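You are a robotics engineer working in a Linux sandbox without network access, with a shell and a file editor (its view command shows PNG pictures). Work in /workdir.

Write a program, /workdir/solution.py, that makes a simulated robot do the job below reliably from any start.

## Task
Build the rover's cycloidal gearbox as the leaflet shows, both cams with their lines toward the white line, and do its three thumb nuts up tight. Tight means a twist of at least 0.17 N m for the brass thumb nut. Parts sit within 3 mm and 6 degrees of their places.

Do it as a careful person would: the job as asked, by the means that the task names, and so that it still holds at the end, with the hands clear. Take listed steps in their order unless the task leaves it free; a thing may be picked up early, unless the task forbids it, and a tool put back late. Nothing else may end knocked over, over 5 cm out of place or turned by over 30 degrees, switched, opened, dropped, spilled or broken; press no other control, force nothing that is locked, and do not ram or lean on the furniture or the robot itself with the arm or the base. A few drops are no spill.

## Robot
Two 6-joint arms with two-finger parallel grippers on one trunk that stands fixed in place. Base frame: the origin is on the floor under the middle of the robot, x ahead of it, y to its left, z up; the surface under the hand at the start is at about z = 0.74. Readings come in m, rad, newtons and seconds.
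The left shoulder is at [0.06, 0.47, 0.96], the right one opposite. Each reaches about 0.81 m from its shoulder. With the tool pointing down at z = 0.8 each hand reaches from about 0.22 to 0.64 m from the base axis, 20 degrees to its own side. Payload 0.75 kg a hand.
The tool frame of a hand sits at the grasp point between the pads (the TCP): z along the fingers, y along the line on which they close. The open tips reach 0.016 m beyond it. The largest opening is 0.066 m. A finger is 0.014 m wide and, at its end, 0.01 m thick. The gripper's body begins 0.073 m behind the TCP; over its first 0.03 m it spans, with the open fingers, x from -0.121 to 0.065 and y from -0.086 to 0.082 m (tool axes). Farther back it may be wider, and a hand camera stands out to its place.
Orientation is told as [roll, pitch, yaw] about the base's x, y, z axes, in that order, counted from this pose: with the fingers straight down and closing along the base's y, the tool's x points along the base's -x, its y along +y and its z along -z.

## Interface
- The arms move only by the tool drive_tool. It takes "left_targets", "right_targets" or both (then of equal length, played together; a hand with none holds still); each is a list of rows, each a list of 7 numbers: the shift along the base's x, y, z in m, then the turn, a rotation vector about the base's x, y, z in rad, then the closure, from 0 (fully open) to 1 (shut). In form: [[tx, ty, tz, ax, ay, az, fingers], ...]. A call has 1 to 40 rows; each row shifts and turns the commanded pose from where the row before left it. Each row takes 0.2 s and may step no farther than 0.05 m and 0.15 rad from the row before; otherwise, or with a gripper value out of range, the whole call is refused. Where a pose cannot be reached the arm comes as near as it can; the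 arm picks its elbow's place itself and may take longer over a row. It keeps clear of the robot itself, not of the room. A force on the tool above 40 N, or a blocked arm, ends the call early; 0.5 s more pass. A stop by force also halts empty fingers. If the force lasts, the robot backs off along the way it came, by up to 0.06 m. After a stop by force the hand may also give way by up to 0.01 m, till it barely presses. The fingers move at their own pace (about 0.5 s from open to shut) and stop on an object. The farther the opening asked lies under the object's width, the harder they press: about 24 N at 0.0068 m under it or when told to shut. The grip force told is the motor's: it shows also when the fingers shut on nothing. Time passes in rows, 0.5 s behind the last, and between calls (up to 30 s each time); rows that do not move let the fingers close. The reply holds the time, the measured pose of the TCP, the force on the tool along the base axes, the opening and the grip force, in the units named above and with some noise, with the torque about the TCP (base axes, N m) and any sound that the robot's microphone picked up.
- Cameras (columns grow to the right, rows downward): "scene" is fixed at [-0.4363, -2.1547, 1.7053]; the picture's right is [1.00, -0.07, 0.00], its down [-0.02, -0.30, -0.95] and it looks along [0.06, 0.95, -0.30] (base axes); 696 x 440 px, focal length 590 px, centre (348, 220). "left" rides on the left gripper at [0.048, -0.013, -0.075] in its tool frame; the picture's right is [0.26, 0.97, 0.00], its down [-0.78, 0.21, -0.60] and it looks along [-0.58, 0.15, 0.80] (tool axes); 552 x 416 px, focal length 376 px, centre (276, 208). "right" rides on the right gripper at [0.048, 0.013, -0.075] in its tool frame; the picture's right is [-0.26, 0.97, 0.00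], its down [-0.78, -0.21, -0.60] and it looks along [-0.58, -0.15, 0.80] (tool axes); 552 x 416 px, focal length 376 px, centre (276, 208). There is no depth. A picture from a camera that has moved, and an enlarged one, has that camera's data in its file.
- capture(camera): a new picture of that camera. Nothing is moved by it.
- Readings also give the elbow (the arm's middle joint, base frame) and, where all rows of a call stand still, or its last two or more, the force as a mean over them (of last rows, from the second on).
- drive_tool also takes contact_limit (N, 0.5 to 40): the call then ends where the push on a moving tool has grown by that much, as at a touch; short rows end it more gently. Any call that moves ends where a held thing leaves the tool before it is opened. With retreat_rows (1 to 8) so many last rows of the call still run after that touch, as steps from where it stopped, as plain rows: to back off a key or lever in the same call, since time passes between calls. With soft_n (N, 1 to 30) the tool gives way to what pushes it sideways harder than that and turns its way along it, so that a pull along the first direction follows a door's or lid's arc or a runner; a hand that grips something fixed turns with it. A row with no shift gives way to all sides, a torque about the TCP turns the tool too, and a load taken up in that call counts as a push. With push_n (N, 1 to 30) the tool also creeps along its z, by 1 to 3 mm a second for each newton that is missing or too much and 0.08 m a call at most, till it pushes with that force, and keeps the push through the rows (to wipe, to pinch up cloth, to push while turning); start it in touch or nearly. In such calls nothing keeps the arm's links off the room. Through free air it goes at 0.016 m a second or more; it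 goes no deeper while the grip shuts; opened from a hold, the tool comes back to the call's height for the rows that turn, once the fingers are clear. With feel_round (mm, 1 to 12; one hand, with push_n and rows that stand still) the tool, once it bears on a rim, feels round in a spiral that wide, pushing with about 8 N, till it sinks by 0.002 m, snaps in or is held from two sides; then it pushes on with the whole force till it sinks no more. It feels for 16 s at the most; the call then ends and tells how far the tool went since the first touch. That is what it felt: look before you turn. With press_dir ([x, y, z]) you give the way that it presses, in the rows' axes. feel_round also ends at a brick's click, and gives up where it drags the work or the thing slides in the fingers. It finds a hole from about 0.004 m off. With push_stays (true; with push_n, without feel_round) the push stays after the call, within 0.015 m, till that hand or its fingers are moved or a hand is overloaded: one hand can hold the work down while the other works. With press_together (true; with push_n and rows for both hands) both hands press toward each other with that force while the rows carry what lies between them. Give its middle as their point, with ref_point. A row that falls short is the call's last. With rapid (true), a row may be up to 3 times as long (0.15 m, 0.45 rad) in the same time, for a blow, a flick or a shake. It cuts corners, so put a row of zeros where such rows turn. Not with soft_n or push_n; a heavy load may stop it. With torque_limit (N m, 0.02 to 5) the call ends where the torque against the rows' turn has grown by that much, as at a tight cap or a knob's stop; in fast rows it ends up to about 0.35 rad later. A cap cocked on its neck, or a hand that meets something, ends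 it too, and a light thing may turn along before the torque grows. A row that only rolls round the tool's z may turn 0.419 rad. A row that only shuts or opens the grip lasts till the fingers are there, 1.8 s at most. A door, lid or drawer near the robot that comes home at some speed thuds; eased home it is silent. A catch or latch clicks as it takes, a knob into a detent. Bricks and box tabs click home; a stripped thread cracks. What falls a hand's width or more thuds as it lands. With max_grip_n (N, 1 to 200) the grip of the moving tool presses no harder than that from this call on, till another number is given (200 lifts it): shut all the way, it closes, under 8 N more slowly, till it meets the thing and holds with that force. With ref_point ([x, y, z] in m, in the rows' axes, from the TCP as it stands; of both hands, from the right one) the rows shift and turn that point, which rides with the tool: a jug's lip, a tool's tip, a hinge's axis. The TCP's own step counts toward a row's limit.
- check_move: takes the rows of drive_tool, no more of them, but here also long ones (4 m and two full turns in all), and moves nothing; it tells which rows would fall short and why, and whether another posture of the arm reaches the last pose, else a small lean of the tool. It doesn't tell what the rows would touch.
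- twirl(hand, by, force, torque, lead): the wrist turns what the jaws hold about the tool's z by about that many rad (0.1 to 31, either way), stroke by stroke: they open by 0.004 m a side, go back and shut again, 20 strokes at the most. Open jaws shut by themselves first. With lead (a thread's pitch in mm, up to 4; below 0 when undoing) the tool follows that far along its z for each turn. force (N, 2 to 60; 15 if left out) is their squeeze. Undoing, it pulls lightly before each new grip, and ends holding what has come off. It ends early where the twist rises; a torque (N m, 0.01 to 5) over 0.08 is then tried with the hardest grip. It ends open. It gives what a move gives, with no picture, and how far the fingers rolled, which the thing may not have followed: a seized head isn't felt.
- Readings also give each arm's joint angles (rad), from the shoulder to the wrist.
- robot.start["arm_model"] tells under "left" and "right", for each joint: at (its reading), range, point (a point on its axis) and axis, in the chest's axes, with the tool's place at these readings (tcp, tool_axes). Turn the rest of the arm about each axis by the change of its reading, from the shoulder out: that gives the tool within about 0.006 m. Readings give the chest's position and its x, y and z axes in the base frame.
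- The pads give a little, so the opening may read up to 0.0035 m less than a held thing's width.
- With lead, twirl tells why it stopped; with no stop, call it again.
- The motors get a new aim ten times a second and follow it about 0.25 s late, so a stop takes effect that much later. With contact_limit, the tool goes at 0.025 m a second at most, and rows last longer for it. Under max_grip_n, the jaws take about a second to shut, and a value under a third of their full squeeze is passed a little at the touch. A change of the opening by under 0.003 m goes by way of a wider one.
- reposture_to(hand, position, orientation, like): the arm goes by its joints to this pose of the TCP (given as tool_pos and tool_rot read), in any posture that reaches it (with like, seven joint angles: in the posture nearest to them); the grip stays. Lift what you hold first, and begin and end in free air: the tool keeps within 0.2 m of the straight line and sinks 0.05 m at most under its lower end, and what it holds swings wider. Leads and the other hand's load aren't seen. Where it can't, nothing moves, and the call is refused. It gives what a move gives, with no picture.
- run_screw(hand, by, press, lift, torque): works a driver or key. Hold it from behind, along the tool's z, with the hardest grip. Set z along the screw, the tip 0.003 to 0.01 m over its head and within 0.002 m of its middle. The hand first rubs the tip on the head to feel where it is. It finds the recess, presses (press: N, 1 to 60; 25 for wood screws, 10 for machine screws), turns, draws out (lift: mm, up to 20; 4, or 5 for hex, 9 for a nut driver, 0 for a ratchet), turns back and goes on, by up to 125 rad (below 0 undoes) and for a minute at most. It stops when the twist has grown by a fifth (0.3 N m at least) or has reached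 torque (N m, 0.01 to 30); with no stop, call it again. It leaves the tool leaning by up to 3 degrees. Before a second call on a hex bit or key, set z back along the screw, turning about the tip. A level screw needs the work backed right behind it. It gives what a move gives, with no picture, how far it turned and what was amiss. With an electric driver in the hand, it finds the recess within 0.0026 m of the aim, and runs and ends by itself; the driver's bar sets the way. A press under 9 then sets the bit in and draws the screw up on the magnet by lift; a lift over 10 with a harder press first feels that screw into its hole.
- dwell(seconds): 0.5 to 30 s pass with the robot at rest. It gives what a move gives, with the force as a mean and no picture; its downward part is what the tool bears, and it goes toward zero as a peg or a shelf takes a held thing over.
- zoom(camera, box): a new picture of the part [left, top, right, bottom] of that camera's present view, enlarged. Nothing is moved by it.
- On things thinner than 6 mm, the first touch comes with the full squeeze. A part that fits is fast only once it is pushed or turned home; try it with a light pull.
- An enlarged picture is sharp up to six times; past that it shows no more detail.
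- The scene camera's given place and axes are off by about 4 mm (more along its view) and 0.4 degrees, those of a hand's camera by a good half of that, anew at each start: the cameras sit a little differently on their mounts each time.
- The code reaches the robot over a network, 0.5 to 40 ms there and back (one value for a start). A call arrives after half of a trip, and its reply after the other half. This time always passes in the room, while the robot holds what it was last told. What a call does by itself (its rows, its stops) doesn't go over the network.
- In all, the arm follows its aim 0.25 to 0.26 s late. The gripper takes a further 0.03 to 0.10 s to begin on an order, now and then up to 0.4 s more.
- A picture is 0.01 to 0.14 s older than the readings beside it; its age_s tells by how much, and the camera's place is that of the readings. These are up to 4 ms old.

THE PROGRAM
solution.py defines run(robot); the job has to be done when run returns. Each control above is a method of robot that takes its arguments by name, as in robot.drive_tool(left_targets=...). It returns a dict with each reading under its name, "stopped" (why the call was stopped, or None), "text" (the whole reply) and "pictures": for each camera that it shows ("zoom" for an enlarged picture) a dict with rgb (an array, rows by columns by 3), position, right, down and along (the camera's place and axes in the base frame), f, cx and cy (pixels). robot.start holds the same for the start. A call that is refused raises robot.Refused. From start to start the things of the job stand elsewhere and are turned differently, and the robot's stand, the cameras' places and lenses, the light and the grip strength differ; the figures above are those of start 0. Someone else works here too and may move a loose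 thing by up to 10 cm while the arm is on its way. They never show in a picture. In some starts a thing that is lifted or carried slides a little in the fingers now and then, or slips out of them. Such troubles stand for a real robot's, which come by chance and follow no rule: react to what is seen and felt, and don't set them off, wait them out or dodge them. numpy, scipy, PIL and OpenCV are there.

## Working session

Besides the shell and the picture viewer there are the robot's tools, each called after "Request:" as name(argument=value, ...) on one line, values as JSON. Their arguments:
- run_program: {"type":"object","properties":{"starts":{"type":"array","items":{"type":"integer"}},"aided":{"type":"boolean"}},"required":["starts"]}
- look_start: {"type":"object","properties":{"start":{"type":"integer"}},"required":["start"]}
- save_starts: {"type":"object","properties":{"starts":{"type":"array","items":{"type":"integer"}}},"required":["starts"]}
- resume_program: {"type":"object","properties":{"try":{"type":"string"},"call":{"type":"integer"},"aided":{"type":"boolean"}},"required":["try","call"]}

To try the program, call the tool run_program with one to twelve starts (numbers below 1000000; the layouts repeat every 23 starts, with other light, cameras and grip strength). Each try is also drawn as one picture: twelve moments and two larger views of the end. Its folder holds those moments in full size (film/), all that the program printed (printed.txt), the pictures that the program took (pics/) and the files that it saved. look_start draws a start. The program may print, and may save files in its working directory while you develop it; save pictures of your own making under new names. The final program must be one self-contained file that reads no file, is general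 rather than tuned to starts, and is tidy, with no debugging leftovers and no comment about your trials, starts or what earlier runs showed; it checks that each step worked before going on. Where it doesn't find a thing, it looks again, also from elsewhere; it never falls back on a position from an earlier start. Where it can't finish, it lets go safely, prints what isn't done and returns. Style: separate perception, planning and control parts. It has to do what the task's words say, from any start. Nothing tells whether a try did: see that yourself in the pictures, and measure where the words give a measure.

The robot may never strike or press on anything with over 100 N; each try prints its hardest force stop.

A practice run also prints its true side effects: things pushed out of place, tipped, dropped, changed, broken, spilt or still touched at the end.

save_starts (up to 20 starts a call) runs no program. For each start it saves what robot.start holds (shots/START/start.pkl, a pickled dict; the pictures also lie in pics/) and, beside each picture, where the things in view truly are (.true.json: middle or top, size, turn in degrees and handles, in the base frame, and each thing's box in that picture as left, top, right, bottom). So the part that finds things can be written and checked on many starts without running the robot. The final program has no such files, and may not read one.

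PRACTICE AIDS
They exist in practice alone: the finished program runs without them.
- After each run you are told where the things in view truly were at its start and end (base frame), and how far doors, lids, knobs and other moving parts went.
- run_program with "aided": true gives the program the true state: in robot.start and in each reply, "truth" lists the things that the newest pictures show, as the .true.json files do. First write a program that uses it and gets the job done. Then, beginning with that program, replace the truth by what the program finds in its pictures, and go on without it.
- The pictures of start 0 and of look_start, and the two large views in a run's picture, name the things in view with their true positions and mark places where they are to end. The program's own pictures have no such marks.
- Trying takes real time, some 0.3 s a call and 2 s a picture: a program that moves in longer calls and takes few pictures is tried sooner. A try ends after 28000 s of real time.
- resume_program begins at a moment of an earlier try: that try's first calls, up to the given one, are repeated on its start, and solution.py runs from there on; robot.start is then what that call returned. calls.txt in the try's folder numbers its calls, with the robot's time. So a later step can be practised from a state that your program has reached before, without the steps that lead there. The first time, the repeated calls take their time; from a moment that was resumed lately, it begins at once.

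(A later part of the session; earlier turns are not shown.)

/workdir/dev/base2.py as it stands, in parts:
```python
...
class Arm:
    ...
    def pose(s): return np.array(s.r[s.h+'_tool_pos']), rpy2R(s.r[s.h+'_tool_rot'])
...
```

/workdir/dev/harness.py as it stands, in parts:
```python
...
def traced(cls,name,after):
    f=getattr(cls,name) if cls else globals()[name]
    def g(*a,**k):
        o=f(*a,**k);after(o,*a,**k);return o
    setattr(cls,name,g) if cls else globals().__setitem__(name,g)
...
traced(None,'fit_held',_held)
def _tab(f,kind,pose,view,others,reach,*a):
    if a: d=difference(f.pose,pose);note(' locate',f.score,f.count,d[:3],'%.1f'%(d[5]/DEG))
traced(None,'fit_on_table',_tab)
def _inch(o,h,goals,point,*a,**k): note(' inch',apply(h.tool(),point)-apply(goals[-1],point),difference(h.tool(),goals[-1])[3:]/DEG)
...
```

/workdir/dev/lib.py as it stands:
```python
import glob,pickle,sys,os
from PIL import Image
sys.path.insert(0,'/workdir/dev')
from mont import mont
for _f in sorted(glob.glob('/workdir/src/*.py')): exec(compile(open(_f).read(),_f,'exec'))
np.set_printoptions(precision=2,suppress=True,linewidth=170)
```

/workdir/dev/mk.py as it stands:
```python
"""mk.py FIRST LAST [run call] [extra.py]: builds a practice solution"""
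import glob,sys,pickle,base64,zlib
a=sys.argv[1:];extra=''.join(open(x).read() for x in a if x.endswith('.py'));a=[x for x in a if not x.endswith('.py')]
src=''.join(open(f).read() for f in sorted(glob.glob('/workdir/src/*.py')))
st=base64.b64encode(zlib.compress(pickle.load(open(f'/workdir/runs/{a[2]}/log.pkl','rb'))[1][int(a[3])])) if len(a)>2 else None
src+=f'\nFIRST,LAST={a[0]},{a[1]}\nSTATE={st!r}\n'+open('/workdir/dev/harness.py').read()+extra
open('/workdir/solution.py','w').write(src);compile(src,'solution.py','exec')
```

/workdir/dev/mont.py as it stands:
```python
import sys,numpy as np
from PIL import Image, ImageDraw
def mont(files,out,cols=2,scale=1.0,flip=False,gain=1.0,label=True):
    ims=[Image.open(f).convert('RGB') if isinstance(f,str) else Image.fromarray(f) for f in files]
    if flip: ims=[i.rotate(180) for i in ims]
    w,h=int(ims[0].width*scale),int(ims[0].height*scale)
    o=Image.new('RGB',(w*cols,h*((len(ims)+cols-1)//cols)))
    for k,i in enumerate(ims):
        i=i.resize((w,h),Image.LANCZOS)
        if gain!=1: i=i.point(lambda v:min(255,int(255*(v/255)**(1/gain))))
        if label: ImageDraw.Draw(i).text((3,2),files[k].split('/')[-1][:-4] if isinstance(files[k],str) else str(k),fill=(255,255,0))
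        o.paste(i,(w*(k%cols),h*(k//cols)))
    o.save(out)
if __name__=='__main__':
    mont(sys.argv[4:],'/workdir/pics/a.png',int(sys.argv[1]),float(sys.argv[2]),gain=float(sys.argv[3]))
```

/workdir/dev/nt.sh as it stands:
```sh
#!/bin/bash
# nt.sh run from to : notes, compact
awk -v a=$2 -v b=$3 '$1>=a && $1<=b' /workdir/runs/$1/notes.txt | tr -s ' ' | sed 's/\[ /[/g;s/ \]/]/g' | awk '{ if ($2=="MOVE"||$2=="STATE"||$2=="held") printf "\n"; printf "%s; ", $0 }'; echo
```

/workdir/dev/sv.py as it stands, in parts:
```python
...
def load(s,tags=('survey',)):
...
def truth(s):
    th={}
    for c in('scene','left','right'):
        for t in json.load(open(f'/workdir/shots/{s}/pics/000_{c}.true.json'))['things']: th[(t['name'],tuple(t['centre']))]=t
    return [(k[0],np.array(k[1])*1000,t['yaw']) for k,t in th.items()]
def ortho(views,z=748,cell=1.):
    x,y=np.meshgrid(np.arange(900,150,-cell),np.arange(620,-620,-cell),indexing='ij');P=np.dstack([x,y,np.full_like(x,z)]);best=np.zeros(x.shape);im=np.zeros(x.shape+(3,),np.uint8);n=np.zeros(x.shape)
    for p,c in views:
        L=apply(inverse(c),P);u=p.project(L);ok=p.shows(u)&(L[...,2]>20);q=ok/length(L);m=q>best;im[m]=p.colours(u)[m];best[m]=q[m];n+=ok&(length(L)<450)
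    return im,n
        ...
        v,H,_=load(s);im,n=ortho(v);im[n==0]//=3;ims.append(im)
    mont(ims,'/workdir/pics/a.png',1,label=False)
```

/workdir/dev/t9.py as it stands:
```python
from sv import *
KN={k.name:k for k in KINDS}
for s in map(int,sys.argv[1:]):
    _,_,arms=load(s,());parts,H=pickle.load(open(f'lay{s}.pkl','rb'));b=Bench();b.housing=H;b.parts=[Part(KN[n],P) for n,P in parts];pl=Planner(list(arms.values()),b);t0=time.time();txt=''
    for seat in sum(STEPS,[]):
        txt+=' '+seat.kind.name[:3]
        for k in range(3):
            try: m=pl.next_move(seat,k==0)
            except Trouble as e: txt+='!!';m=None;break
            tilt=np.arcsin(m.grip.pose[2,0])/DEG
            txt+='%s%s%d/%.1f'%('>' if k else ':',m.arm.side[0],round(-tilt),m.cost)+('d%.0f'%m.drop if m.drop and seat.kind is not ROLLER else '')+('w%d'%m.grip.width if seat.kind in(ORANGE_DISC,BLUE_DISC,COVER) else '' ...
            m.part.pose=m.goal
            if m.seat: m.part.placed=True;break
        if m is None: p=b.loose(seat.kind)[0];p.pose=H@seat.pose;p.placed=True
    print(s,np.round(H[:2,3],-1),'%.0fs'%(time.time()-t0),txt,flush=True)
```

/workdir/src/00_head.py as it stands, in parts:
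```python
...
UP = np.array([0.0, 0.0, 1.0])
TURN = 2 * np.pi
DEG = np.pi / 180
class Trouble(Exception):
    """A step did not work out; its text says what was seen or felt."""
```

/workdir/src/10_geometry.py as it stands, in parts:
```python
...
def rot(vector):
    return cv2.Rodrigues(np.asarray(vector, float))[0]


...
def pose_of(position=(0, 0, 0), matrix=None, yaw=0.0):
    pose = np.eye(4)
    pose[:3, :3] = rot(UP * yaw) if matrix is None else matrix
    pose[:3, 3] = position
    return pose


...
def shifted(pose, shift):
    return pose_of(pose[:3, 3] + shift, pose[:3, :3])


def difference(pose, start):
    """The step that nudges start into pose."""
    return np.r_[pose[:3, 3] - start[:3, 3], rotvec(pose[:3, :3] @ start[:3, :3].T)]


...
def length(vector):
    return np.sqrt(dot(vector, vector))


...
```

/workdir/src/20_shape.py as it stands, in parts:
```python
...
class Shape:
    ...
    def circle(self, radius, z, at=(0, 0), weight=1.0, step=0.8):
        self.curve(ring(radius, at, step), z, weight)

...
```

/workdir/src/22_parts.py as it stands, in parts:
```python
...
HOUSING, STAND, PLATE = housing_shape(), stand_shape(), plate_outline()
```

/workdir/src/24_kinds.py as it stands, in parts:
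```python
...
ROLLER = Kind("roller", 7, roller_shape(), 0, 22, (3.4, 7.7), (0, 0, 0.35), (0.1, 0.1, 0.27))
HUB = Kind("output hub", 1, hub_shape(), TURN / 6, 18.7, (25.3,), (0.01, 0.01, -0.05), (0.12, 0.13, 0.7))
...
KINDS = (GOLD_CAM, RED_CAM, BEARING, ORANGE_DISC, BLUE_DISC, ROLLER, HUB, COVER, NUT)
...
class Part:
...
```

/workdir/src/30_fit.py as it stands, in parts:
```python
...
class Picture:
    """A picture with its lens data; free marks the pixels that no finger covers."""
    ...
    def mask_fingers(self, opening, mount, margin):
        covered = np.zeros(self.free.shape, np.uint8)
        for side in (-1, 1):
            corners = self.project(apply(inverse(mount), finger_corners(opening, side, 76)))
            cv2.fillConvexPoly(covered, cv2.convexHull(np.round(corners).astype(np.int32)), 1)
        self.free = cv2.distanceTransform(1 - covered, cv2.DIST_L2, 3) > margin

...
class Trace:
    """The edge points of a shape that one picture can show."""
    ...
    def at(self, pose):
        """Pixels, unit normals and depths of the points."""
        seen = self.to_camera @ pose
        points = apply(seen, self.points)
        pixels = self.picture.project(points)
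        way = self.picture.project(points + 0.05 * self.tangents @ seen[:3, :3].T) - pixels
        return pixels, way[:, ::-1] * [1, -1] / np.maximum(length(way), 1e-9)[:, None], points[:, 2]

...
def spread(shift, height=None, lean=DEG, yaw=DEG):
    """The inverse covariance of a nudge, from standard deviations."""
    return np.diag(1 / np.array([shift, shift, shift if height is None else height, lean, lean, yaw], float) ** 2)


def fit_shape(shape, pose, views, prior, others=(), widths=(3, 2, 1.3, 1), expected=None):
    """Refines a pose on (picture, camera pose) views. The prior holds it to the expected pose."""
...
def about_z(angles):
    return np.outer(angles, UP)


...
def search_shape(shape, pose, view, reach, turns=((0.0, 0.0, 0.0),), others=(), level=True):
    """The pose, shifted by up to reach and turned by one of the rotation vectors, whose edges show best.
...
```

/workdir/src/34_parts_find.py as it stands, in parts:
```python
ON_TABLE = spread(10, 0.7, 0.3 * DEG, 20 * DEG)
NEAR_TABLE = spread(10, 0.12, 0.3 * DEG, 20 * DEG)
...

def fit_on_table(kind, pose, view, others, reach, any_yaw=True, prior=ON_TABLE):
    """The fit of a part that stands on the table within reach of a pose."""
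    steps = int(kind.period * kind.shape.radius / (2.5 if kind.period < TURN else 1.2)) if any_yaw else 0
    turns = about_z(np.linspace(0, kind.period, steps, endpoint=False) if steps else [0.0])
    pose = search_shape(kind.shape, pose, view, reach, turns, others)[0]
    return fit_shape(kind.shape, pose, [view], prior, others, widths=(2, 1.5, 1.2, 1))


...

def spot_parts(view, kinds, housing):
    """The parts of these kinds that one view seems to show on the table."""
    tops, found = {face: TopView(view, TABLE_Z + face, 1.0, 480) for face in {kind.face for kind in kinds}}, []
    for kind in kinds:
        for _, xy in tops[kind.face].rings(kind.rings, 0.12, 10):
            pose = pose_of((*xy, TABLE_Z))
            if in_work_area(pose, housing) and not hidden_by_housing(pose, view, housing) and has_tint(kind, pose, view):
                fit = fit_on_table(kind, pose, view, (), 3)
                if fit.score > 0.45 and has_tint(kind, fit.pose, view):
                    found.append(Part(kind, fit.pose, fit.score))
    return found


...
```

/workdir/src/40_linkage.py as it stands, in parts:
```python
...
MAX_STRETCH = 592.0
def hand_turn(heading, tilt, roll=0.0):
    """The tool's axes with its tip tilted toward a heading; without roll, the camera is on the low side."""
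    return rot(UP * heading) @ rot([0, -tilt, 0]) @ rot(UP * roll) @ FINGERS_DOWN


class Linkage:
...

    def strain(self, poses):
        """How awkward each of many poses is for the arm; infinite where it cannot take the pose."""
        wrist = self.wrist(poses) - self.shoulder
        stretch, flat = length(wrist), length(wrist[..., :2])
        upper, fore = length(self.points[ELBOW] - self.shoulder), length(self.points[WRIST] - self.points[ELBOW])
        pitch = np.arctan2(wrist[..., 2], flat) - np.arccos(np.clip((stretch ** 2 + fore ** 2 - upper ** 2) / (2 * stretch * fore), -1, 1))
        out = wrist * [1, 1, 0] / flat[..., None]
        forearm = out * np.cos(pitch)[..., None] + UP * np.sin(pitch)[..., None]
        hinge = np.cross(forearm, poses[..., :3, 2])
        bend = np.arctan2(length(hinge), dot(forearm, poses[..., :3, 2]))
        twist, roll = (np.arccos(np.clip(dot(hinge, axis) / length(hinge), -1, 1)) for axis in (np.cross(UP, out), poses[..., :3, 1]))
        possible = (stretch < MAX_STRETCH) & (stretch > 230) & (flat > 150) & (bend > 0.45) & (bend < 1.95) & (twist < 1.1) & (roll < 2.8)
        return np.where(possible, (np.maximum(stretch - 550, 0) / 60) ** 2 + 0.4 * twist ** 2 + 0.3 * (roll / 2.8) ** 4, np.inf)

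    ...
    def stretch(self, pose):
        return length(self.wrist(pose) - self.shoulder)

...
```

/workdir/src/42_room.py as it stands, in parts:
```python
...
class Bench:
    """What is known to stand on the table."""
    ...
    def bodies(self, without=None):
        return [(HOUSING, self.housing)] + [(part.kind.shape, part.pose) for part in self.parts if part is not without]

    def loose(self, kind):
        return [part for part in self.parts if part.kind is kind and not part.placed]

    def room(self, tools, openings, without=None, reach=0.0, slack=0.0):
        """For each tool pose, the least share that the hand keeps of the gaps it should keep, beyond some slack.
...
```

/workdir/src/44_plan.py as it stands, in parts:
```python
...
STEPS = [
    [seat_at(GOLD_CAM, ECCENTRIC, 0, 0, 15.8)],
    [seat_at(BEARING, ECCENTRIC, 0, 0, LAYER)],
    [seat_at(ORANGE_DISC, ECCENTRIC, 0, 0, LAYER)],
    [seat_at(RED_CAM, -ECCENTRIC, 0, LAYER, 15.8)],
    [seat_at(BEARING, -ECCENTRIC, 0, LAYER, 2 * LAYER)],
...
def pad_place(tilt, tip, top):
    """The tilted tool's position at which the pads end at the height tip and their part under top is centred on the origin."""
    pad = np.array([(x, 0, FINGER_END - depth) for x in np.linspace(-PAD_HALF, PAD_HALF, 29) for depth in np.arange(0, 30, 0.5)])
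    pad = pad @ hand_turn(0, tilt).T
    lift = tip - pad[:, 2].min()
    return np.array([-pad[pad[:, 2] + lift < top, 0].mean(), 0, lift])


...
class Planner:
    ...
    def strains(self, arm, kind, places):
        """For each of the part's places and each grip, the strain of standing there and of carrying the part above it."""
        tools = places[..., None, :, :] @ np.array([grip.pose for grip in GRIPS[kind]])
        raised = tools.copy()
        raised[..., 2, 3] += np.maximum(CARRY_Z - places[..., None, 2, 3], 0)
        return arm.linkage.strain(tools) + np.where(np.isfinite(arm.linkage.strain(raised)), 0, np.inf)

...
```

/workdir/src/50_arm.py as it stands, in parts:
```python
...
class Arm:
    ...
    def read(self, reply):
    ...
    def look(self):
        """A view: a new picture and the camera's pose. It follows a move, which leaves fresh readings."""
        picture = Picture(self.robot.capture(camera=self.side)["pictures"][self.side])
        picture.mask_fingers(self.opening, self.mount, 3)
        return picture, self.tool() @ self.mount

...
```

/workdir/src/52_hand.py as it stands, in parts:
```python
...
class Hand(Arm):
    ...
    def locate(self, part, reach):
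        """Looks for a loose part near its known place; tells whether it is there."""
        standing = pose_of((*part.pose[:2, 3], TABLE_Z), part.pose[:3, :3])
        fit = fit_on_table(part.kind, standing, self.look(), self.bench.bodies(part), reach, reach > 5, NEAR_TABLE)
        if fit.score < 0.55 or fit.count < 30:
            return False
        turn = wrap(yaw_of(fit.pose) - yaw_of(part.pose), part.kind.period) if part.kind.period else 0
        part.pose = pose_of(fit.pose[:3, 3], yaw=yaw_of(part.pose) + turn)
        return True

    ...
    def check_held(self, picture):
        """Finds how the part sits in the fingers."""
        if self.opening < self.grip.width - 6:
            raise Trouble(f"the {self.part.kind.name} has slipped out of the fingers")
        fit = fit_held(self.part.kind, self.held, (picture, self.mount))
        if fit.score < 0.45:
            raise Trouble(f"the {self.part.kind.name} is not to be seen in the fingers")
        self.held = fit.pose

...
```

```bash
cd /workdir/dev; (python t9.py 3 5 10 > /tmp/a.txt & python t9.py 8 9 11 > /tmp/b.txt; wait; cat /tmp/a.txt /tmp/b.txt)
```

```text
3 [ 500. -110.] 55s  gol:l0/1.9>r6/0.3 bal:r0/0.3 ora:l12/3.1w58>r12/1.3d2w58 red:r6/0.3 bal:l30/2.9>r6/0.3 blu:r6/0.5w58 rol:r12/0.8 rol:r30/2.7 rol:l0/2.4>r12/0.9 rol!! rol:l0/2.7>r6/1.2 rol:l6/2.1>r6/0.5 rol:l48/4.3>r0/0.2 out:r6/0.1 cov:r0/0.1w18 thu:r6/0.1 thu:r30/2.7 thu:r48/4.1>r0/0.0
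5 [450. -10.] 29s  gol:l12/0.8 bal:r12/0.6 ora:l36/5.4w64>r12/1.5d2w58 red:r12/0.8 bal:l12/0.7 blu:l30/4.4w58>l18/1.7d2w58 rol:r6/0.4 rol:l12/1.4 rol:l12/0.9 rol:l18/2.1 rol:l6/0.9 rol:l24/1.9 rol:l12/1.7 out:l18/0.9 cov:r6/0.3w18 thu:r6/0.3 thu:l12/0.4 thu:r30/2.4
10 [500.   0.] 34s  gol:l18/1.3 bal:r18/1.3 ora:l24/7.3w58>r24/5.0d2w58 red:r0/2.8>l18/1.2 bal:l30/2.7 blu:r24/2.1w58 rol:r18/1.1 rol:l24/2.8 rol:l12/1.2 rol:l24/2.7 rol:l12/1.1 rol:l30/2.6 rol:l18/2.0 out:r48/5.6>l-20/1.5 cov:r18/1.2w18 thu:r18/1.0 thu:r36/3.7 thu:r12/0.6
8 [450. -50.] 48s  gol:r6/0.3 bal:l24/2.0 ora:r-30/3.3w58>r6/0.5w58 red:r6/0.4 bal:l0/1.9>r6/0.3 blu:r6/0.6w58 rol:r30/2.6 rol:l0/3.0>r12/1.5 rol:l18/1.9 rol:l24/3.3>r12/1.2 rol:l12/1.2 rol:l0/2.4>r6/0.9 rol:l24/2.9 out:l30/2.5 cov:r0/0.1w18 thu:r0/0.1 thu:l18/1.0 thu:r12/0.4
9 [500.  50.] 31s  gol:l12/0.7 bal:l18/1.1 ora:l6/2.7d4w58 red:r-20/2.8>l12/0.6 bal:r30/2.8 blu:r0/3.2w58>l18/1.7d2w58 rol:l18/1.3 rol:l12/1.4 rol:l12/0.9 rol:l-20/1.6 rol:l6/0.9 rol:l-20/1.6 rol:l12/1.4 out:l12/0.5 cov:r0/3.3w18>l24/1.8w18 thu:l24/1.8 thu:l6/0.4 thu:l6/0.1
11 [450.  50.] 24s  gol:l6/0.4 bal:l12/0.6 ora:l0/0.4w58 red:r0/1.9>l6/0.3 bal:r24/1.7 blu:l18/1.6d2w58 rol:l12/0.6 rol:l6/0.9 rol:l6/0.9 rol:l12/0.9 rol:l6/0.9 rol:l12/0.7 rol:l0/0.4 out:l-20/1.5 cov:r24/2.1w18 thu:r18/0.9 thu:l0/0.1 thu:l0/0.0
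```

```bash
cd /workdir/dev; cat > t12.py <<'E'
from sv import *
KN={k.name:k for k in KINDS}
for s in (0,2,3,5,6,7,8,9,10,11):
    parts,H=pickle.load(open(f'lay{s}.pkl','rb'));print(s,[(n[:4],(P[:2,3]-H[:2,3]).round().tolist()) for n,P in parts if P[0,3]-H[0,3]>150])
print([t for t in truth(3) if 'nut' in t[0]])
s,kind=3,ROLLER
_,_,arms=load(s,());parts,H=pickle.load(open(f'lay{s}.pkl','rb'));b=Bench();b.housing=H;b.parts=[Part(KN[n],P) for n,P in parts];a=arms['right']
p=min(b.loose(kind),key=lambda p:length(p.pose[:2,3]-(601,-49)))
for tip in (12.5,16):
  for side in (0,-8,8,-16,16):
    T=[];K=[]
    for tilt in np.arange(-60,66,3):
        P=pose_of(pad_place(tilt*DEG,tip,21.3),hand_turn(0,tilt*DEG));P=pose_of(UP*17,rot([side*DEG,0,0]))@pose_of(-UP*17)@P
        for hd in range(0,360,5): T.append(p.pose@pose_of(yaw=hd*DEG)@P);K.append((int(tilt),hd))
    T=np.array(T);ok=np.flatnonzero(np.isfinite(a.linkage.strain(T)));r=b.room(T[ok],25,p,610);k=r.argmax();print(tip,side,len(ok),'%.2f'%r[k],K[ok[k]],a.linkage.stretch(T[ok[k]]).round())
E
python t12.py
```

```text
0 [('thum', [160.0, 65.0]), ('roll', [199.0, 290.0])]
2 [('thum', [271.0, -128.0])]
3 [('thum', [159.0, -27.0]), ('roll', [177.0, 191.0]), ('thum', [255.0, -146.0])]
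5 [('thum', [163.0, -74.0])]
6 []
7 []
8 []
9 []
10 [('cove', [165.0, -360.0]), ('thum', [174.0, -139.0]), ('ball', [158.0, 126.0]), ('outp', [167.0, -72.0])]
11 []
[('brass thumb nut', array([ 500., -212.,  748.]), -102.0)]
12.5 0 165 0.42 (30, 15) 591.0
12.5 -8 172 0.00 (-45, 170) 582.0
12.5 8 172 0.56 (27, 35) 589.0
12.5 -16 186 0.00 (-42, 160) 585.0
12.5 16 187 0.24 (24, 20) 588.0
16 0 166 0.49 (30, 60) 590.0
16 -8 169 0.00 (-45, 165) 592.0
16 8 169 0.75 (27, 35) 590.0
16 -16 188 0.00 (-45, 160) 583.0
16 16 189 0.46 (27, 30) 586.0
```

```bash
cd /workdir/dev; cat > t14.py <<'E'
from sv import *
ims=[]
for s in map(int,sys.argv[1:]):
    v,H,_=load(s);parts,_=pickle.load(open(f'lay{s}.pkl','rb'));im,n=ortho(v);im=(255*(im/255)**0.7).astype(np.uint8)
    for nme,P in parts:
        c=(int(620-P[1,3]),int(900-P[0,3]));cv2.circle(im,c,20,(255,0,255),1);cv2.putText(im,nme[:3],(c[0]+18,c[1]-12),0,0.4,(255,0,255))
    ims.append(im[110:720,90:1150])
mont(ims,'/workdir/pics/a.png',1,label=False)
E
python t14.py 10 2
```

```text
(no output)
```

View /workdir/pics/a.png

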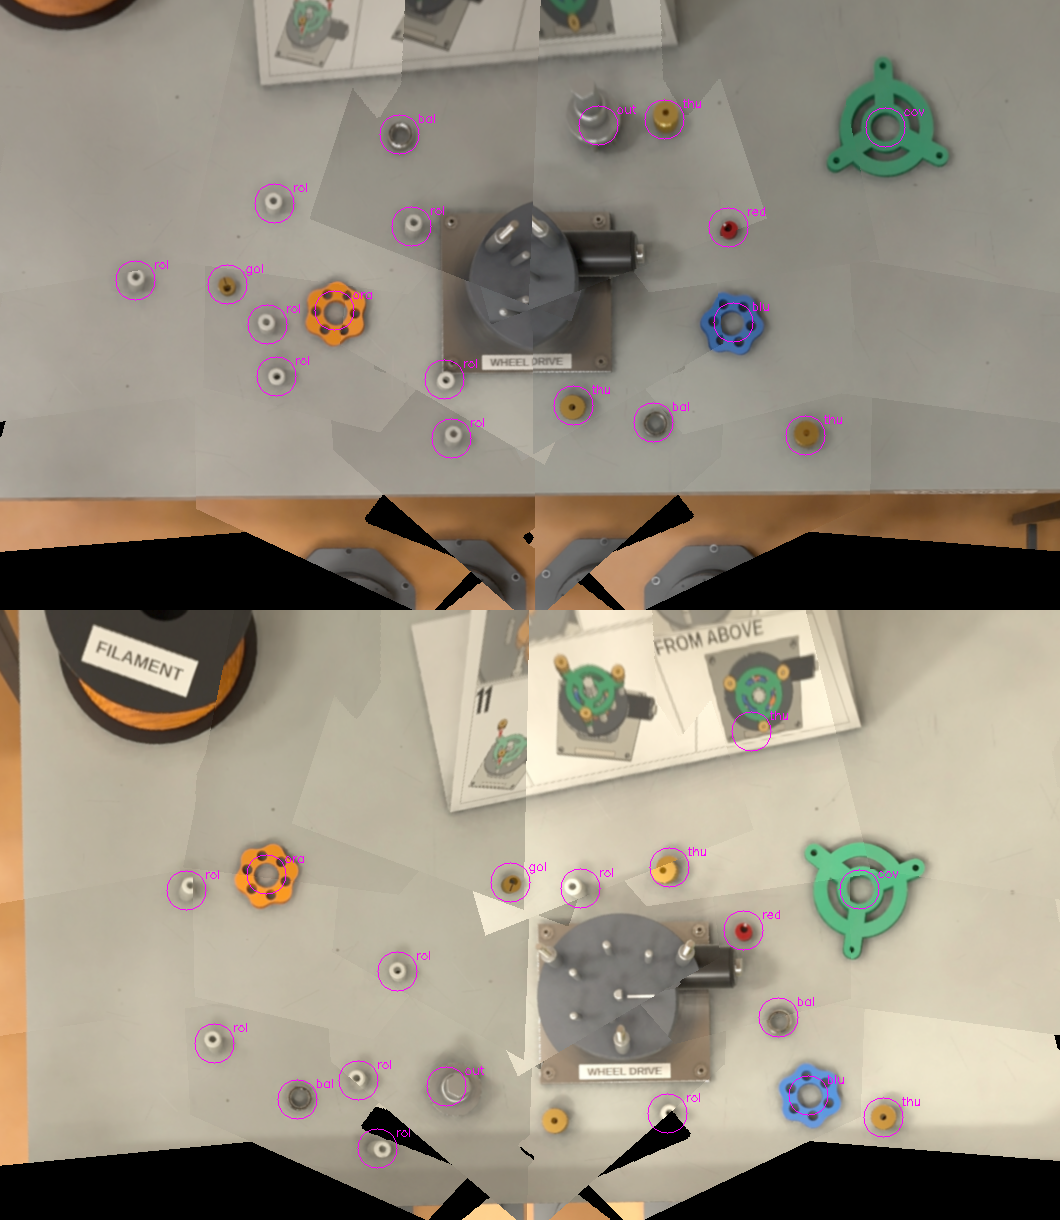

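```bash
cd /workdir; python - <<'E'
p='src/44_plan.py';s=open(p).read()
s=s.replace("np.isfinite(arm.linkage.strain(raised))","np.isfinite(arm.linkage.strain(raised, MAX_STRETCH + 13))")
open(p,'w').write(s)
p='src/40_linkage.py';s=open(p).read()
s=s.replace("def strain(self, poses):","def strain(self, poses, reach=MAX_STRETCH):").replace("(stretch < MAX_STRETCH) & (stretch > 230)","(stretch < reach) & (stretch > 230)")
open(p,'w').write(s)
p='src/52_hand.py';s=open(p).read()
s=s.replace("if fit.score < 0.45:\n            raise Trouble(f\"the {self.part.kind.name} is not to be seen","if fit.score < 0.3:\n            raise Trouble(f\"the {self.part.kind.name} is not to be seen")
open(p,'w').write(s)
E
python dev/mk.py 5 15 019_start6 187; dev/nt.sh 019_start0 86 200 | cut -c1-700;  dev/nt.sh 019_start9 86 200 | cut -c1-700
```

```text
87 STATE; 
87 MOVE gold cam left tilt 0 cost 1.92 w 17.20 drop 0.00 stage [287. 239.]; 90 locate 0.87 269 [0.91 0.09 -0.07] 2.6; 92 locate 0.90 268 [0.02 0.01 -0.09] -0.1; 93 inch [-1.1 1.06 0.47] [-0.29 0.34 -0.01]; 94 opening 0.00 15.70 23.70; 
95 held 0.42 187 [0.33 -0.06 0.32] [0.19 -0.76 -0.15]; 

91 STATE; 
91 MOVE gold cam left tilt 12 cost 0.70 w 17.20 drop 0.00 seat [347. 39.]; 94 locate 0.92 270 [0.87 -0.57 -0.11] 2.5; 96 locate 0.97 269 [-0.08 0.03 -0.18] -0.0; 97 inch [-0.16 -0.17 1.74] [-0.29 0.2 0.52]; 98 inch [-0.49 0.97 -0.3] [0.18 0.27 0.05]; 99 inch [-1.23 1.73 -2.14] [0.38 0.4 -0.03]; 100 inch [-0.09 0.97 -1.54] [0.18 0.27 0.33]; 101 opening 0.00 15.70 33.00; 
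102 held 0.98 176 [0.15 0.03 0.35] [0.08 0.47 -0.03]; 
104 held 0.98 177 [0.06 0.01 0.03] [-0.03 -0.41 0.09]; 104 housing [-0.25 -0.39 0.1] [-0.07 0.11 -0.02]; 105 inch [0.69 0.06 -0.77] [-0. 0.25 -0.05]; 107 sink [0.61 0.34 -0.77]; 108 opening 19.70 19.80 0.00; 110 housing [-0.19 -0.18 0.26] [-0.09 0.08 -0.04]; 110 INSPECT gold cam 0.94 151 [0. 0.07 -0.33] [-0.39 -0.22 -0.27]; 
110 STATE 1; 
110 MOVE ball bearing left tilt 18 cost 1.16 w 25.10 drop 0.00 seat [377. -80.]; 113 locate 0.94 568 [-0.31 -0.4 -0.09] -4.9; 115 locate 0.95 566 [-0.19 0.22 0.] 7.1; 116 inch [1.45 -2.15 4.36] [0.11 -0.13 0.14]; 117 inch [1. -1.5 4.68] [0.29 0.01 0.02]; 118 inch [0.03 0.12 2.22] [0.73 0.18 -0.12]; 119 opening 0.00 23.30 33.10; 
120 held 0.96 439 [-0.68 -0.04 0.01] [0.15 0.3 -0.05]; 
122 held 0.42 433 [0.26 -0.01 0.21] [0.07 0.47 -0.02]; 
```

Request:
resume_program(try="019_start6", call=187)

```text
start 6: the program ran to its end; ended at 718 s after 178 calls; force stops 0; side effects: none; picture: runs/024_start6/film.png
truly, at the start (base frame, m): ball bearing middle [0.382, 0.226, 0.744], turned 31.0 degrees; orange lobed disc middle [0.236, -0.019, 0.744], turned 8.0 degrees; red cam middle [0.235, -0.152, 0.744], turned -43.0 degrees; ball bearing middle [0.351, 0.173, 0.744], turned -103.0 degrees; blue lobed disc middle [0.479, -0.147, 0.744], turned -53.0 degrees; white roller middle [0.268, 0.318, 0.751], turned -163.0 degrees; white roller middle [0.397, 0.274, 0.751], turned 4.0 degrees; white roller middle [0.513, 0.293, 0.751], turned 148.0 degrees; white roller middle [0.387, 0.363, 0.751], turned -27.0 degrees; output hub middle [0.533, 0.044, 0.763], turned -148.0 degrees; green gearbox cover middle [0.395, -0.323, 0.744], turned -25.0 degrees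; brass thumb nut middle [0.278, 0.052, 0.748], turned -142.0 degrees; brass thumb nut middle [0.332, 0.291, 0.748], turned -104.0 degrees; brass thumb nut middle [0.285, -0.091, 0.748], turned -63.0 degrees; gearbox leaflet middle [0.696, -0.005, 0.873], turned -94.0 degrees
truly, at the end (base frame, m): blue lobed disc middle [0.401, 0.001, 0.808], turned -27.0 degrees; white roller middle [0.416, 0.034, 0.807], turned -83.0 degrees; white roller middle [0.4, -0.038, 0.807], turned 35.0 degrees; white roller middle [0.437, 0.008, 0.807], turned -179.0 degrees; white roller middle [0.43, -0.024, 0.807], turned 10.0 degrees; output hub middle [0.4, 0.0, 0.821], turned -150.0 degrees; green gearbox cover middle [0.389, 0.0, 0.822], turned -89.0 degrees
```

```bash
cd /workdir; grep -E "MOVE|INSPECT|STATE|sink" runs/024_start6/notes.txt | tr -s ' ' | cut -c1-110; dev/nt.sh 024_start6 335 400 | cut -c1-600
```

```text
187 STATE
187 MOVE blue disc right tilt 6 cost 0.55 w 58.20 drop 0.00 seat [ 480. -145.]
198 sink [ 0.86 -0.31 4.34]
201 INSPECT blue disc 0.28 663 [-0.26 0.16 -0.49] [ 0.53 0.26 -0.79]
201 STATE 6
201 MOVE roller left tilt 12 cost 0.64 w 16.00 drop 0.00 seat [429. 165.]
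216 sink [ 0.07 -0.07 1.59]
219 INSPECT roller 0.92 329 [ 0. -0.05 0.11] [-0.03 0.23 2.46]
219 STATE 7
219 MOVE roller left tilt 6 cost 0.90 w 16.00 drop 3.00 seat [393. 269.]
235 sink [-0.07 -0.06 1.76]
238 INSPECT roller 0.90 359 [ 0.02 -0.06 -0.04] [-0.1 -0.02 -1.62]
238 STATE 8
238 MOVE roller left tilt 6 cost 0.87 w 16.00 drop 3.00 seat [384. 358.]
253 sink [-0.32 0.1 4.2 ]
256 INSPECT roller 0.90 344 [-0.35 -0.03 -0. ] [-0.16 0.03 -0.39]
256 STATE 9
256 MOVE roller left tilt 12 cost 0.97 w 16.00 drop 0.00 seat [508. 287.]
275 sink [-0.27 0.57 0.2 ]
278 INSPECT roller 0.90 305 [-0.2 0.02 0.33] [-0.06 -0.1 0.12]
278 STATE 10
278 MOVE roller left tilt 6 cost 0.92 w 16.00 drop 3.00 seat [279. 198.]
290 sink [0.23 0.11 3.25]
293 INSPECT roller 0.88 373 [0.03 0.03 0.16] [ 0.03 -0.08 -1.96]
293 STATE 11
293 MOVE roller left tilt 12 cost 0.75 w 16.00 drop 0.00 seat [538. 183.]
308 sink [0.27 0.45 1.56]
311 INSPECT roller 0.88 319 [-0.15 0. 0.2 ] [-0.18 0.22 2. ]
311 STATE 12
311 MOVE roller left tilt -10 cost 0.68 w 16.00 drop 0.00 seat [264. 315.]
323 sink [-0.11 -0.08 1.82]
326 INSPECT roller 0.98 300 [-0.07 0. 0.3 ] [-0.01 0.19 -2.24]
326 STATE 13
326 MOVE output hub left tilt 18 cost 1.53 w 18.90 drop 0.00 seat [526. 38.]
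343 sink [0.52 0.73 3.89]
346 INSPECT output hub 0.53 500 [-0.48 0.19 0.72] [0.98 0.52 2.2 ]
346 STATE 14
346 MOVE cover right tilt 0 cost 0.16 w 18.00 drop 0.00 seat [ 401. -311.]
361 sink [-0.58 -0.18 0.44]
364 INSPECT cover 0.91 498 [0.23 0.01 0.17] [-0.2 0.08 0.54]
364 STATE 15
335 opening 0.00 17.90 29.80; 
336 held 0.54 529 [0.1 -0.2 -0.41] [-0.05 0.66 -0.66]; 
338 held 0.65 524 [-0.19 0.27 -0.93] [-1.06 -0.43 -0.33]; 338 housing [0.15 0.27 -0.14] [-0.01 0.11 0.03]; 339 inch [0.56 0.11 2.86] [0.44 0.06 0.3]; 340 inch [0.69 1.71 -3.87] [0.35 -0.16 -0.04]; 
341 held 0.58 523 [-0.09 0.14 -0.24] [-0.29 -0.31 -0.27]; 341 housing [0.13 -0.16 0.32] [-0.05 0.03 0.05]; 342 inch [0.83 1.25 -2.11] [0.69 0.11 0.35]; 343 sink [0.52 0.73 3.89]; 344 opening 21.40 21.30 0.10; 346 housing [0.69 0.26 0.05] [-0.03 0.01 0.03]; 346 INSPECT output hub 0.53 500 [-0.48 0.19 0.72] [0.98 0.52 2.2]; 
346 STATE 14; 
346 MOVE cover right tilt 0 cost 0.16 w 18.00 drop 0.00 seat [401. -311.]; 349 locate 0.97 1385 [-0.04 0.04 -0.08] 0.0; 351 locate 0.96 867 [-0.47 -0.07 -0.01] 0.0; 352 inch [-0.45 0.01 -0.93] [-0.23 -0.07 0.02]; 353 opening 0.00 17.60 30.10; 
354 held 0.97 529 [-0.38 -0.28 -0.25] [0.12 0.07 0.34]; 
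356 held 0.99 528 [-0.01 0.01 0.08] [0.01 0.04 -0.01]; 356 housing [0.18 0.49 0.28] [-0.01 0.01 0.08]; 357 inch [-0.47 -0.67 2.24] [-0.75 -0.55 0.15]; 358 inch [0.09 -0.43 -4.21] [-0.12 0.05 0.]; 
359 held 0.95 529 [0.01 -0.01 0.07] [0.05 0.08 0.01]; 359 housing [-0.11 0.14 0.23] [-0.01 0.05 0.08]; 360 inch [-0.65 -0.59 -6.28] [-1.1 -0.11 -0.03]; 361 sink [-0.58 -0.18 0.44]; 362 opening 20.50 20.30 0.00; 364 housing [0.05 0.6 0.08] [0.03 -0.02 0.1]; 364 INSPECT cover 0.91 498 [0.23 0.01 0.17] [-0.2 0.08 0.54]; 
364 STATE 15; 
```

View /workdir/runs/024_start6/film.png

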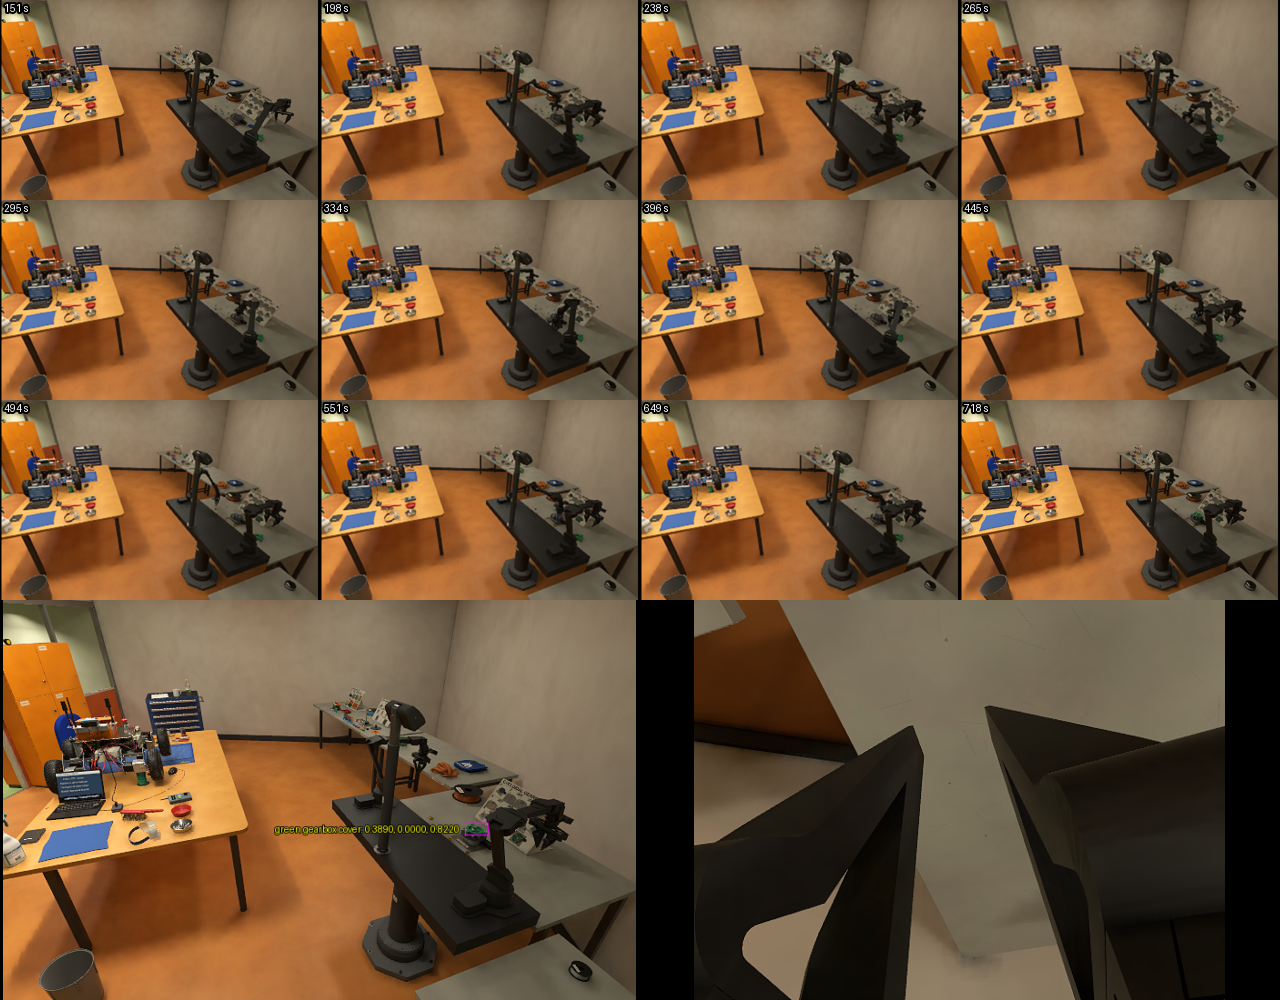

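```bash
cd /workdir/dev; cat > lk.py <<'E'
from lib import *
KN={k.name:k for k in KINDS}
def looks(run):
    d=f'/workdir/runs/{run}';L,_=pickle.load(open(d+'/log.pkl','rb'));E=[e for e in L if e[0]=='look']
    files=[f for f in sorted(glob.glob(d+'/pics/*.png'),key=lambda f:int(f.split('/')[-1].split('_')[0])) if not f.split('/')[-1].startswith('000')][-len(E):]
    return {e[1]:(e,f) for e,f in zip(E,files)}
def view_of(ef):
    e,f=ef;p=Picture({**e[6],'rgb':np.array(Image.open(f).convert('RGB'))});p.mask_fingers(e[5],e[4],3);return p,e[3]
def draw(view,items,zoom=1):
    p,c=view;im=cv2.resize((255*(p.rgb/255)**0.65).astype(np.uint8),None,fx=zoom,fy=zoom,interpolation=cv2.INTER_CUBIC)
    for shape,pose in items:
        for u in Trace(shape,pose,p,c).at(pose)[0]: cv2.circle(im,tuple(int(round(x)) for x in (u+.5)*zoom-.5),0,(255,0,255),-1)
    return im
E
python - <<'E'
from lk import *
ims=[]
for run,cs in (('024_start6',(199,201,336)),('019_start9',(120,122)),('019_start0',(92,95))):
    K=looks(run)
    for c in cs:
        if c in K: v=view_of(K[c]);print(run,c,'grain %.2f'%v[0].grain,v[0].rgb.mean().round());ims.append(v[0].rgb)
mont(ims,'/workdir/pics/a.png',3,0.75)
K=looks('024_start6');print([ '%d:%.1f'%(c,view_of(K[c])[0].grain) for c in K])
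E
```

```text
024_start6 201 grain 1.32 61.0
024_start6 336 grain 1.26 75.0
019_start9 120 grain 1.25 67.0
019_start9 122 grain 1.28 50.0
019_start0 92 grain 1.25 77.0
019_start0 95 grain 1.22 71.0
['190:1.3', '192:1.3', '195:1.3', '197:1.3', '201:1.3', '204:1.3', '206:1.2', '209:1.2', '211:1.3', '214:1.3', '219:1.3', '222:1.3', '224:1.2', '228:1.2', '230:1.3', '233:1.3', '238:1.3', '241:1.2', '243:1.2', '246:1.2', '248:1.3', '251:1.3', '256:1.3', '259:1.2', '261:1.2', '267:1.2', '269:1.3', '272:1.3', '278:1.3', '281:1.3', '283:1.3', '286:1.2', '288:1.3', '293:1.3', '296:1.3', '298:1.3', '301:1.2', '303:1.3', '306:1.3', '311:1.4', '314:1.2', '316:1.2', '319:1.2', '321:1.3', '326:1.4', '329:1.3', '331:1.2', '336:1.3', '338:1.3', '341:1.3', '346:1.3', '349:1.2', '351:1.2', '354:1.2', '356:1.2', '359:1.3', '364:1.3']
```

View /workdir/pics/a.png

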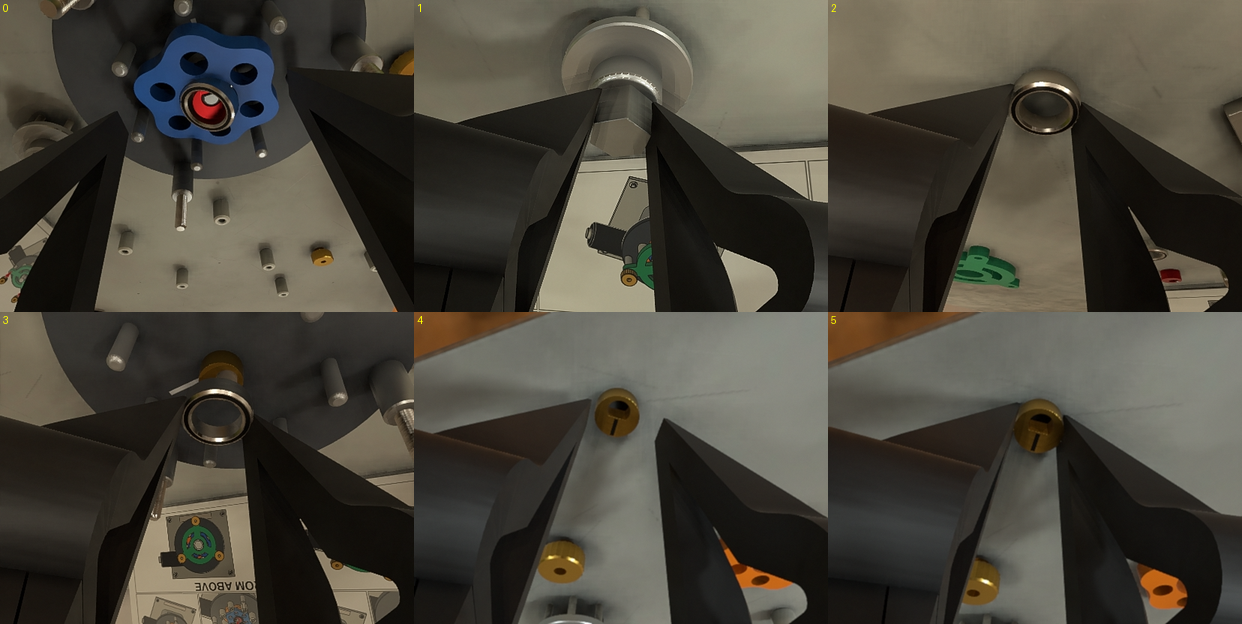

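```bash
cd /workdir/dev; python - <<'E'
from lk import *
ims=[];K=looks('024_start6')
for c in (331,338,346):
    e=K[c][0];v=view_of(K[c])
    if c==338: v=(v[0],e[4]);P=K[341][0][8]
    elif c==331: P=[p for n,p,pl in e[10] if n=='output hub'][0]
    else: P=e[9]@STEPS[7][0].pose
    f=fit_shape(HUB.shape,P,[v],spread(2,2,2*DEG,5*DEG),widths=(6,4,3,2,1.3,1));print(c,f.score,f.count,difference(f.pose,P)[:3],difference(f.pose,P)[3:]/DEG)
    ims.append(draw(v,[(HUB.shape,f.pose)],2)[:560,330:770])
mont(ims,'/workdir/pics/a.png',3)
E
```

```text
331 0.8225904240033167 573 [-0.41  0.03  0.29] [0.05 0.37 5.73]
338 0.85470250229278 513 [-1.97  0.27  1.13] [-0.22 -2.24 -1.7 ]
346 0.7520629430192739 502 [0.56 0.9  1.06] [-0.61  0.07 -0.29]
```

View /workdir/pics/a.png

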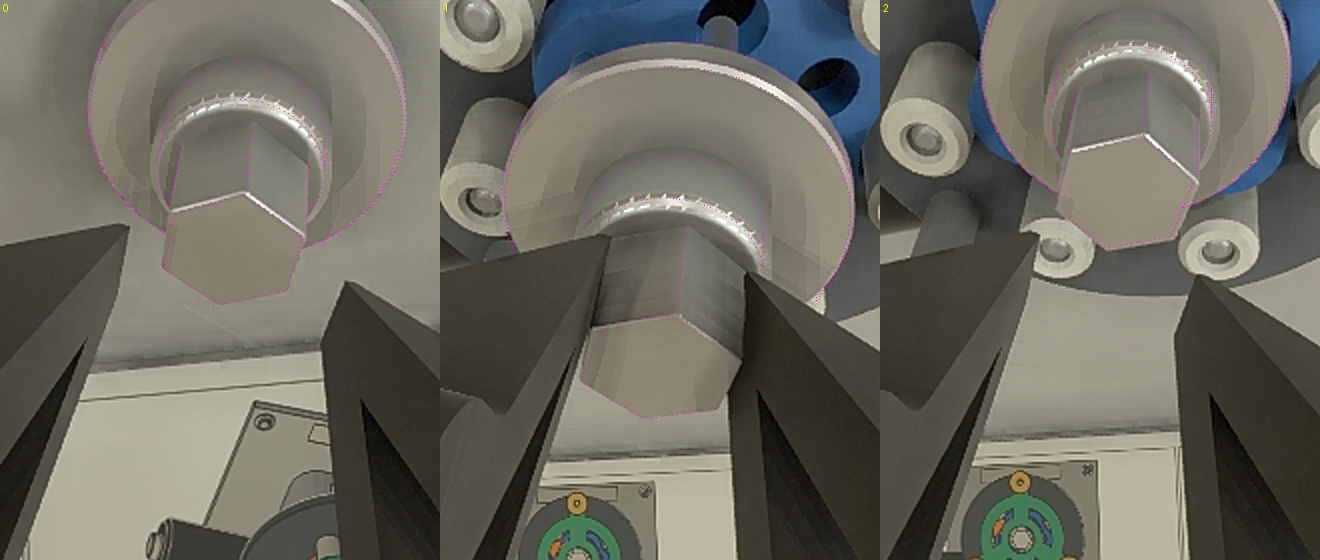

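```bash
cd /workdir; python - <<'E'
p='src/34_parts_find.py';s=open(p).read()
a=s.index('def fit_on_table');b=s.index('def spot_parts')
s=s[:a]+'''def merit(fit):
    return fit.score * fit.count / (fit.count + 15)


def fit_on_table(kind, pose, view, others, reach, any_yaw=True, prior=ON_TABLE):
    """The fit of a part that stands on the table within reach of a pose."""
    steps = int(kind.period * kind.shape.radius / (2.5 if kind.period < TURN else 1.2)) if any_yaw else 0
    turns = about_z(np.linspace(0, kind.period, steps, endpoint=False) if steps else [0.0])
    pose = search_shape(kind.shape, pose, view, reach, turns, others)[0]
    return fit_shape(kind.shape, pose, [view], prior, others, widths=(2, 1.5, 1.2, 1))


def turned_about(pose, point, turn):
    return pose_of(point, rot(turn)) @ shifted(pose, -point)


def yaw_trials(kind):
    """Small turns about a part's axis that are worth a separate try."""
    return np.array([0, -1, 1, -2, 2]) * {0: 0, TURN: 6 * DEG}.get(kind.period, 2.5 * DEG) if kind.period else [0.0]


def fit_near_table(kind, pose, view, others, reach):
    """The fit of a part on the table from close by; beyond a reach of some mm, it may be turned any way."""
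    first = fit_on_table(kind, pose, view, others, reach, reach > 5, NEAR_TABLE)
    starts = [first.pose @ pose_of(yaw=yaw) for yaw in yaw_trials(kind)] if first.score < 0.9 else []
    return max([first] + [fit_shape(kind.shape, start, [view], NEAR_TABLE, others) for start in starts], key=merit)


def fit_held(kind, held, view):
    """The fit of a part in the fingers, where it may have slid. The camera's pose and the result are in the tool frame."""
    kept = fit_shape(kind.shape, held, [view], spread(0.3, 0.3, 0.5 * DEG, 0.5 * DEG))
    if kept.score > 0.92:
        return kept
    pads = UP * 10
    lever = np.eye(6)
    lever[:3, 3:] = np.cross(np.eye(3), pads - held[:3, 3]).T
    loose = lever.T @ np.diag(np.array([2, 0.4, 1.2, 0.7 * DEG, 2.5 * DEG, 3 * DEG]) ** -2.0) @ lever
    trials = [turned_about(held, pads, [0, pitch * DEG, 0]) for pitch in (0, -4, 4, -9, 9, -15, 15, -22, 22, -30, 30)]
    trials += [held @ pose_of(yaw=yaw) for yaw in yaw_trials(kind)[1:]]
    found = [(*search_shape(kind.shape, trial, view, 5, level=False), trial) for trial in trials]
    fits = [fit_shape(kind.shape, pose, [view], loose, expected=trial) for pose, _, trial in sorted(found, key=lambda each: -each[1])[:4]]
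    fits.append(fit_shape(kind.shape, held, [view], loose, widths=(7, 5, 3, 2, 1.3, 1)))
    best = max(fits, key=lambda fit: merit(fit) - 0.3 * length(difference(fit.pose, held)[3:]))
    return best if merit(best) > merit(kept) + 0.04 else kept


def fit_at_seat(kind, seat, views, others):
    """The fit of a part that is centred on its seat, but may stand too high, lean or be turned."""
    starts = [shifted(seat, UP * height) for height in (0, 2.5, 5, 8, 12, 16, 21) if height < 2.2 * kind.shape.top]
    starts += [seat @ pose_of(yaw=yaw) for yaw in yaw_trials(kind)[1:]]
    prior = spread(0.4, 1.5, 2 * DEG, 10 * DEG)
    return max((fit_shape(kind.shape, start, views, prior, others, (4, 3, 2, 1.3, 1)) for start in starts), key=merit)


'''+s[b:]
open(p,'w').write(s)
p='src/52_hand.py';s=open(p).read()
s=s.replace("fit_on_table(part.kind, standing, self.look(), self.bench.bodies(part), reach, reach > 5, NEAR_TABLE)","fit_near_table(part.kind, standing, self.look(), self.bench.bodies(part), reach)")
open(p,'w').write(s)
p='dev/harness.py';s=open(p).read()
s=s.replace("""def _tab(f,kind,pose,view,others,reach,*a):
    if a: d=""","""def _tab(f,kind,pose,view,others,reach,*a):
    d=""").replace("traced(None,'fit_on_table',_tab)","traced(None,'fit_near_table',_tab)")
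open(p,'w').write(s)
E
cd dev; python - <<'E'
from lk import *
import time
def sh(l,f,P): d=difference(f.pose,P);print(l,'%.2f'%f.score,f.count,d[:3],d[3:]/DEG,'%.1fs'%(time.time()-t0))
for run,cs in (('024_start6',(336,338,341)),('019_start9',(122,)),('019_start0',(95,))):
    K=looks(run)
    for c in cs:
        e=K[c][0];t0=time.time();sh((run,c,e[7]),fit_held(KN[e[7]],e[8],(view_of(K[c])[0],e[4])),e[8])
K=looks('024_start6')
for c,st in ((201,5),(346,7)):
    e=K[c][0];v=view_of(K[c]);seat=STEPS[st][0];t0=time.time();oth=[(KN[n].shape,p) for n,p,pl in e[10] if pl and n!=seat.kind.name]
    H=fit_shape(HOUSING,e[9],[v],spread(1,1,.2*DEG,.2*DEG),oth+[(seat.kind.shape,e[9]@seat.pose)]).pose
    sh(c,fit_at_seat(seat.kind,H@seat.pose,[v],oth+[(HOUSING,H)]),H@seat.pose)
e=K[331][0];P=[p for n,p,pl in e[10] if n=='output hub'][0];t0=time.time();sh(331,fit_near_table(HUB,P,view_of(K[331]),[],3),P)
E
```

```text
('024_start6', 336, 'output hub') 0.86 517 [-1.51  0.48 -0.16] [-1.13 -0.56 -1.23] 0.8s
('024_start6', 338, 'output hub') 0.86 515 [-1.75  0.85  0.23] [-1.58 -1.7  -0.59] 0.7s
('024_start6', 341, 'output hub') 0.86 517 [-1.56  0.54  1.14] [-0.66 -1.27 -0.86] 0.8s
('019_start9', 122, 'ball bearing') 0.95 456 [0.26 0.06 1.6 ] [-0.02 -2.9   0.21] 0.8s
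('019_start0', 95, 'gold cam') 0.94 186 [0.88 0.32 1.13] [-0.48  1.81  0.11] 0.7s
201 0.33 598 [ 0.71  0.79 -1.33] [-0.51  3.17  3.03] 1.4s
346 0.79 502 [0.02 0.59 0.87] [-0.7   0.06 -0.85] 1.5s
331 0.83 573 [-0.34  0.02  0.12] [0.09 0.41 5.87] 0.3s
```

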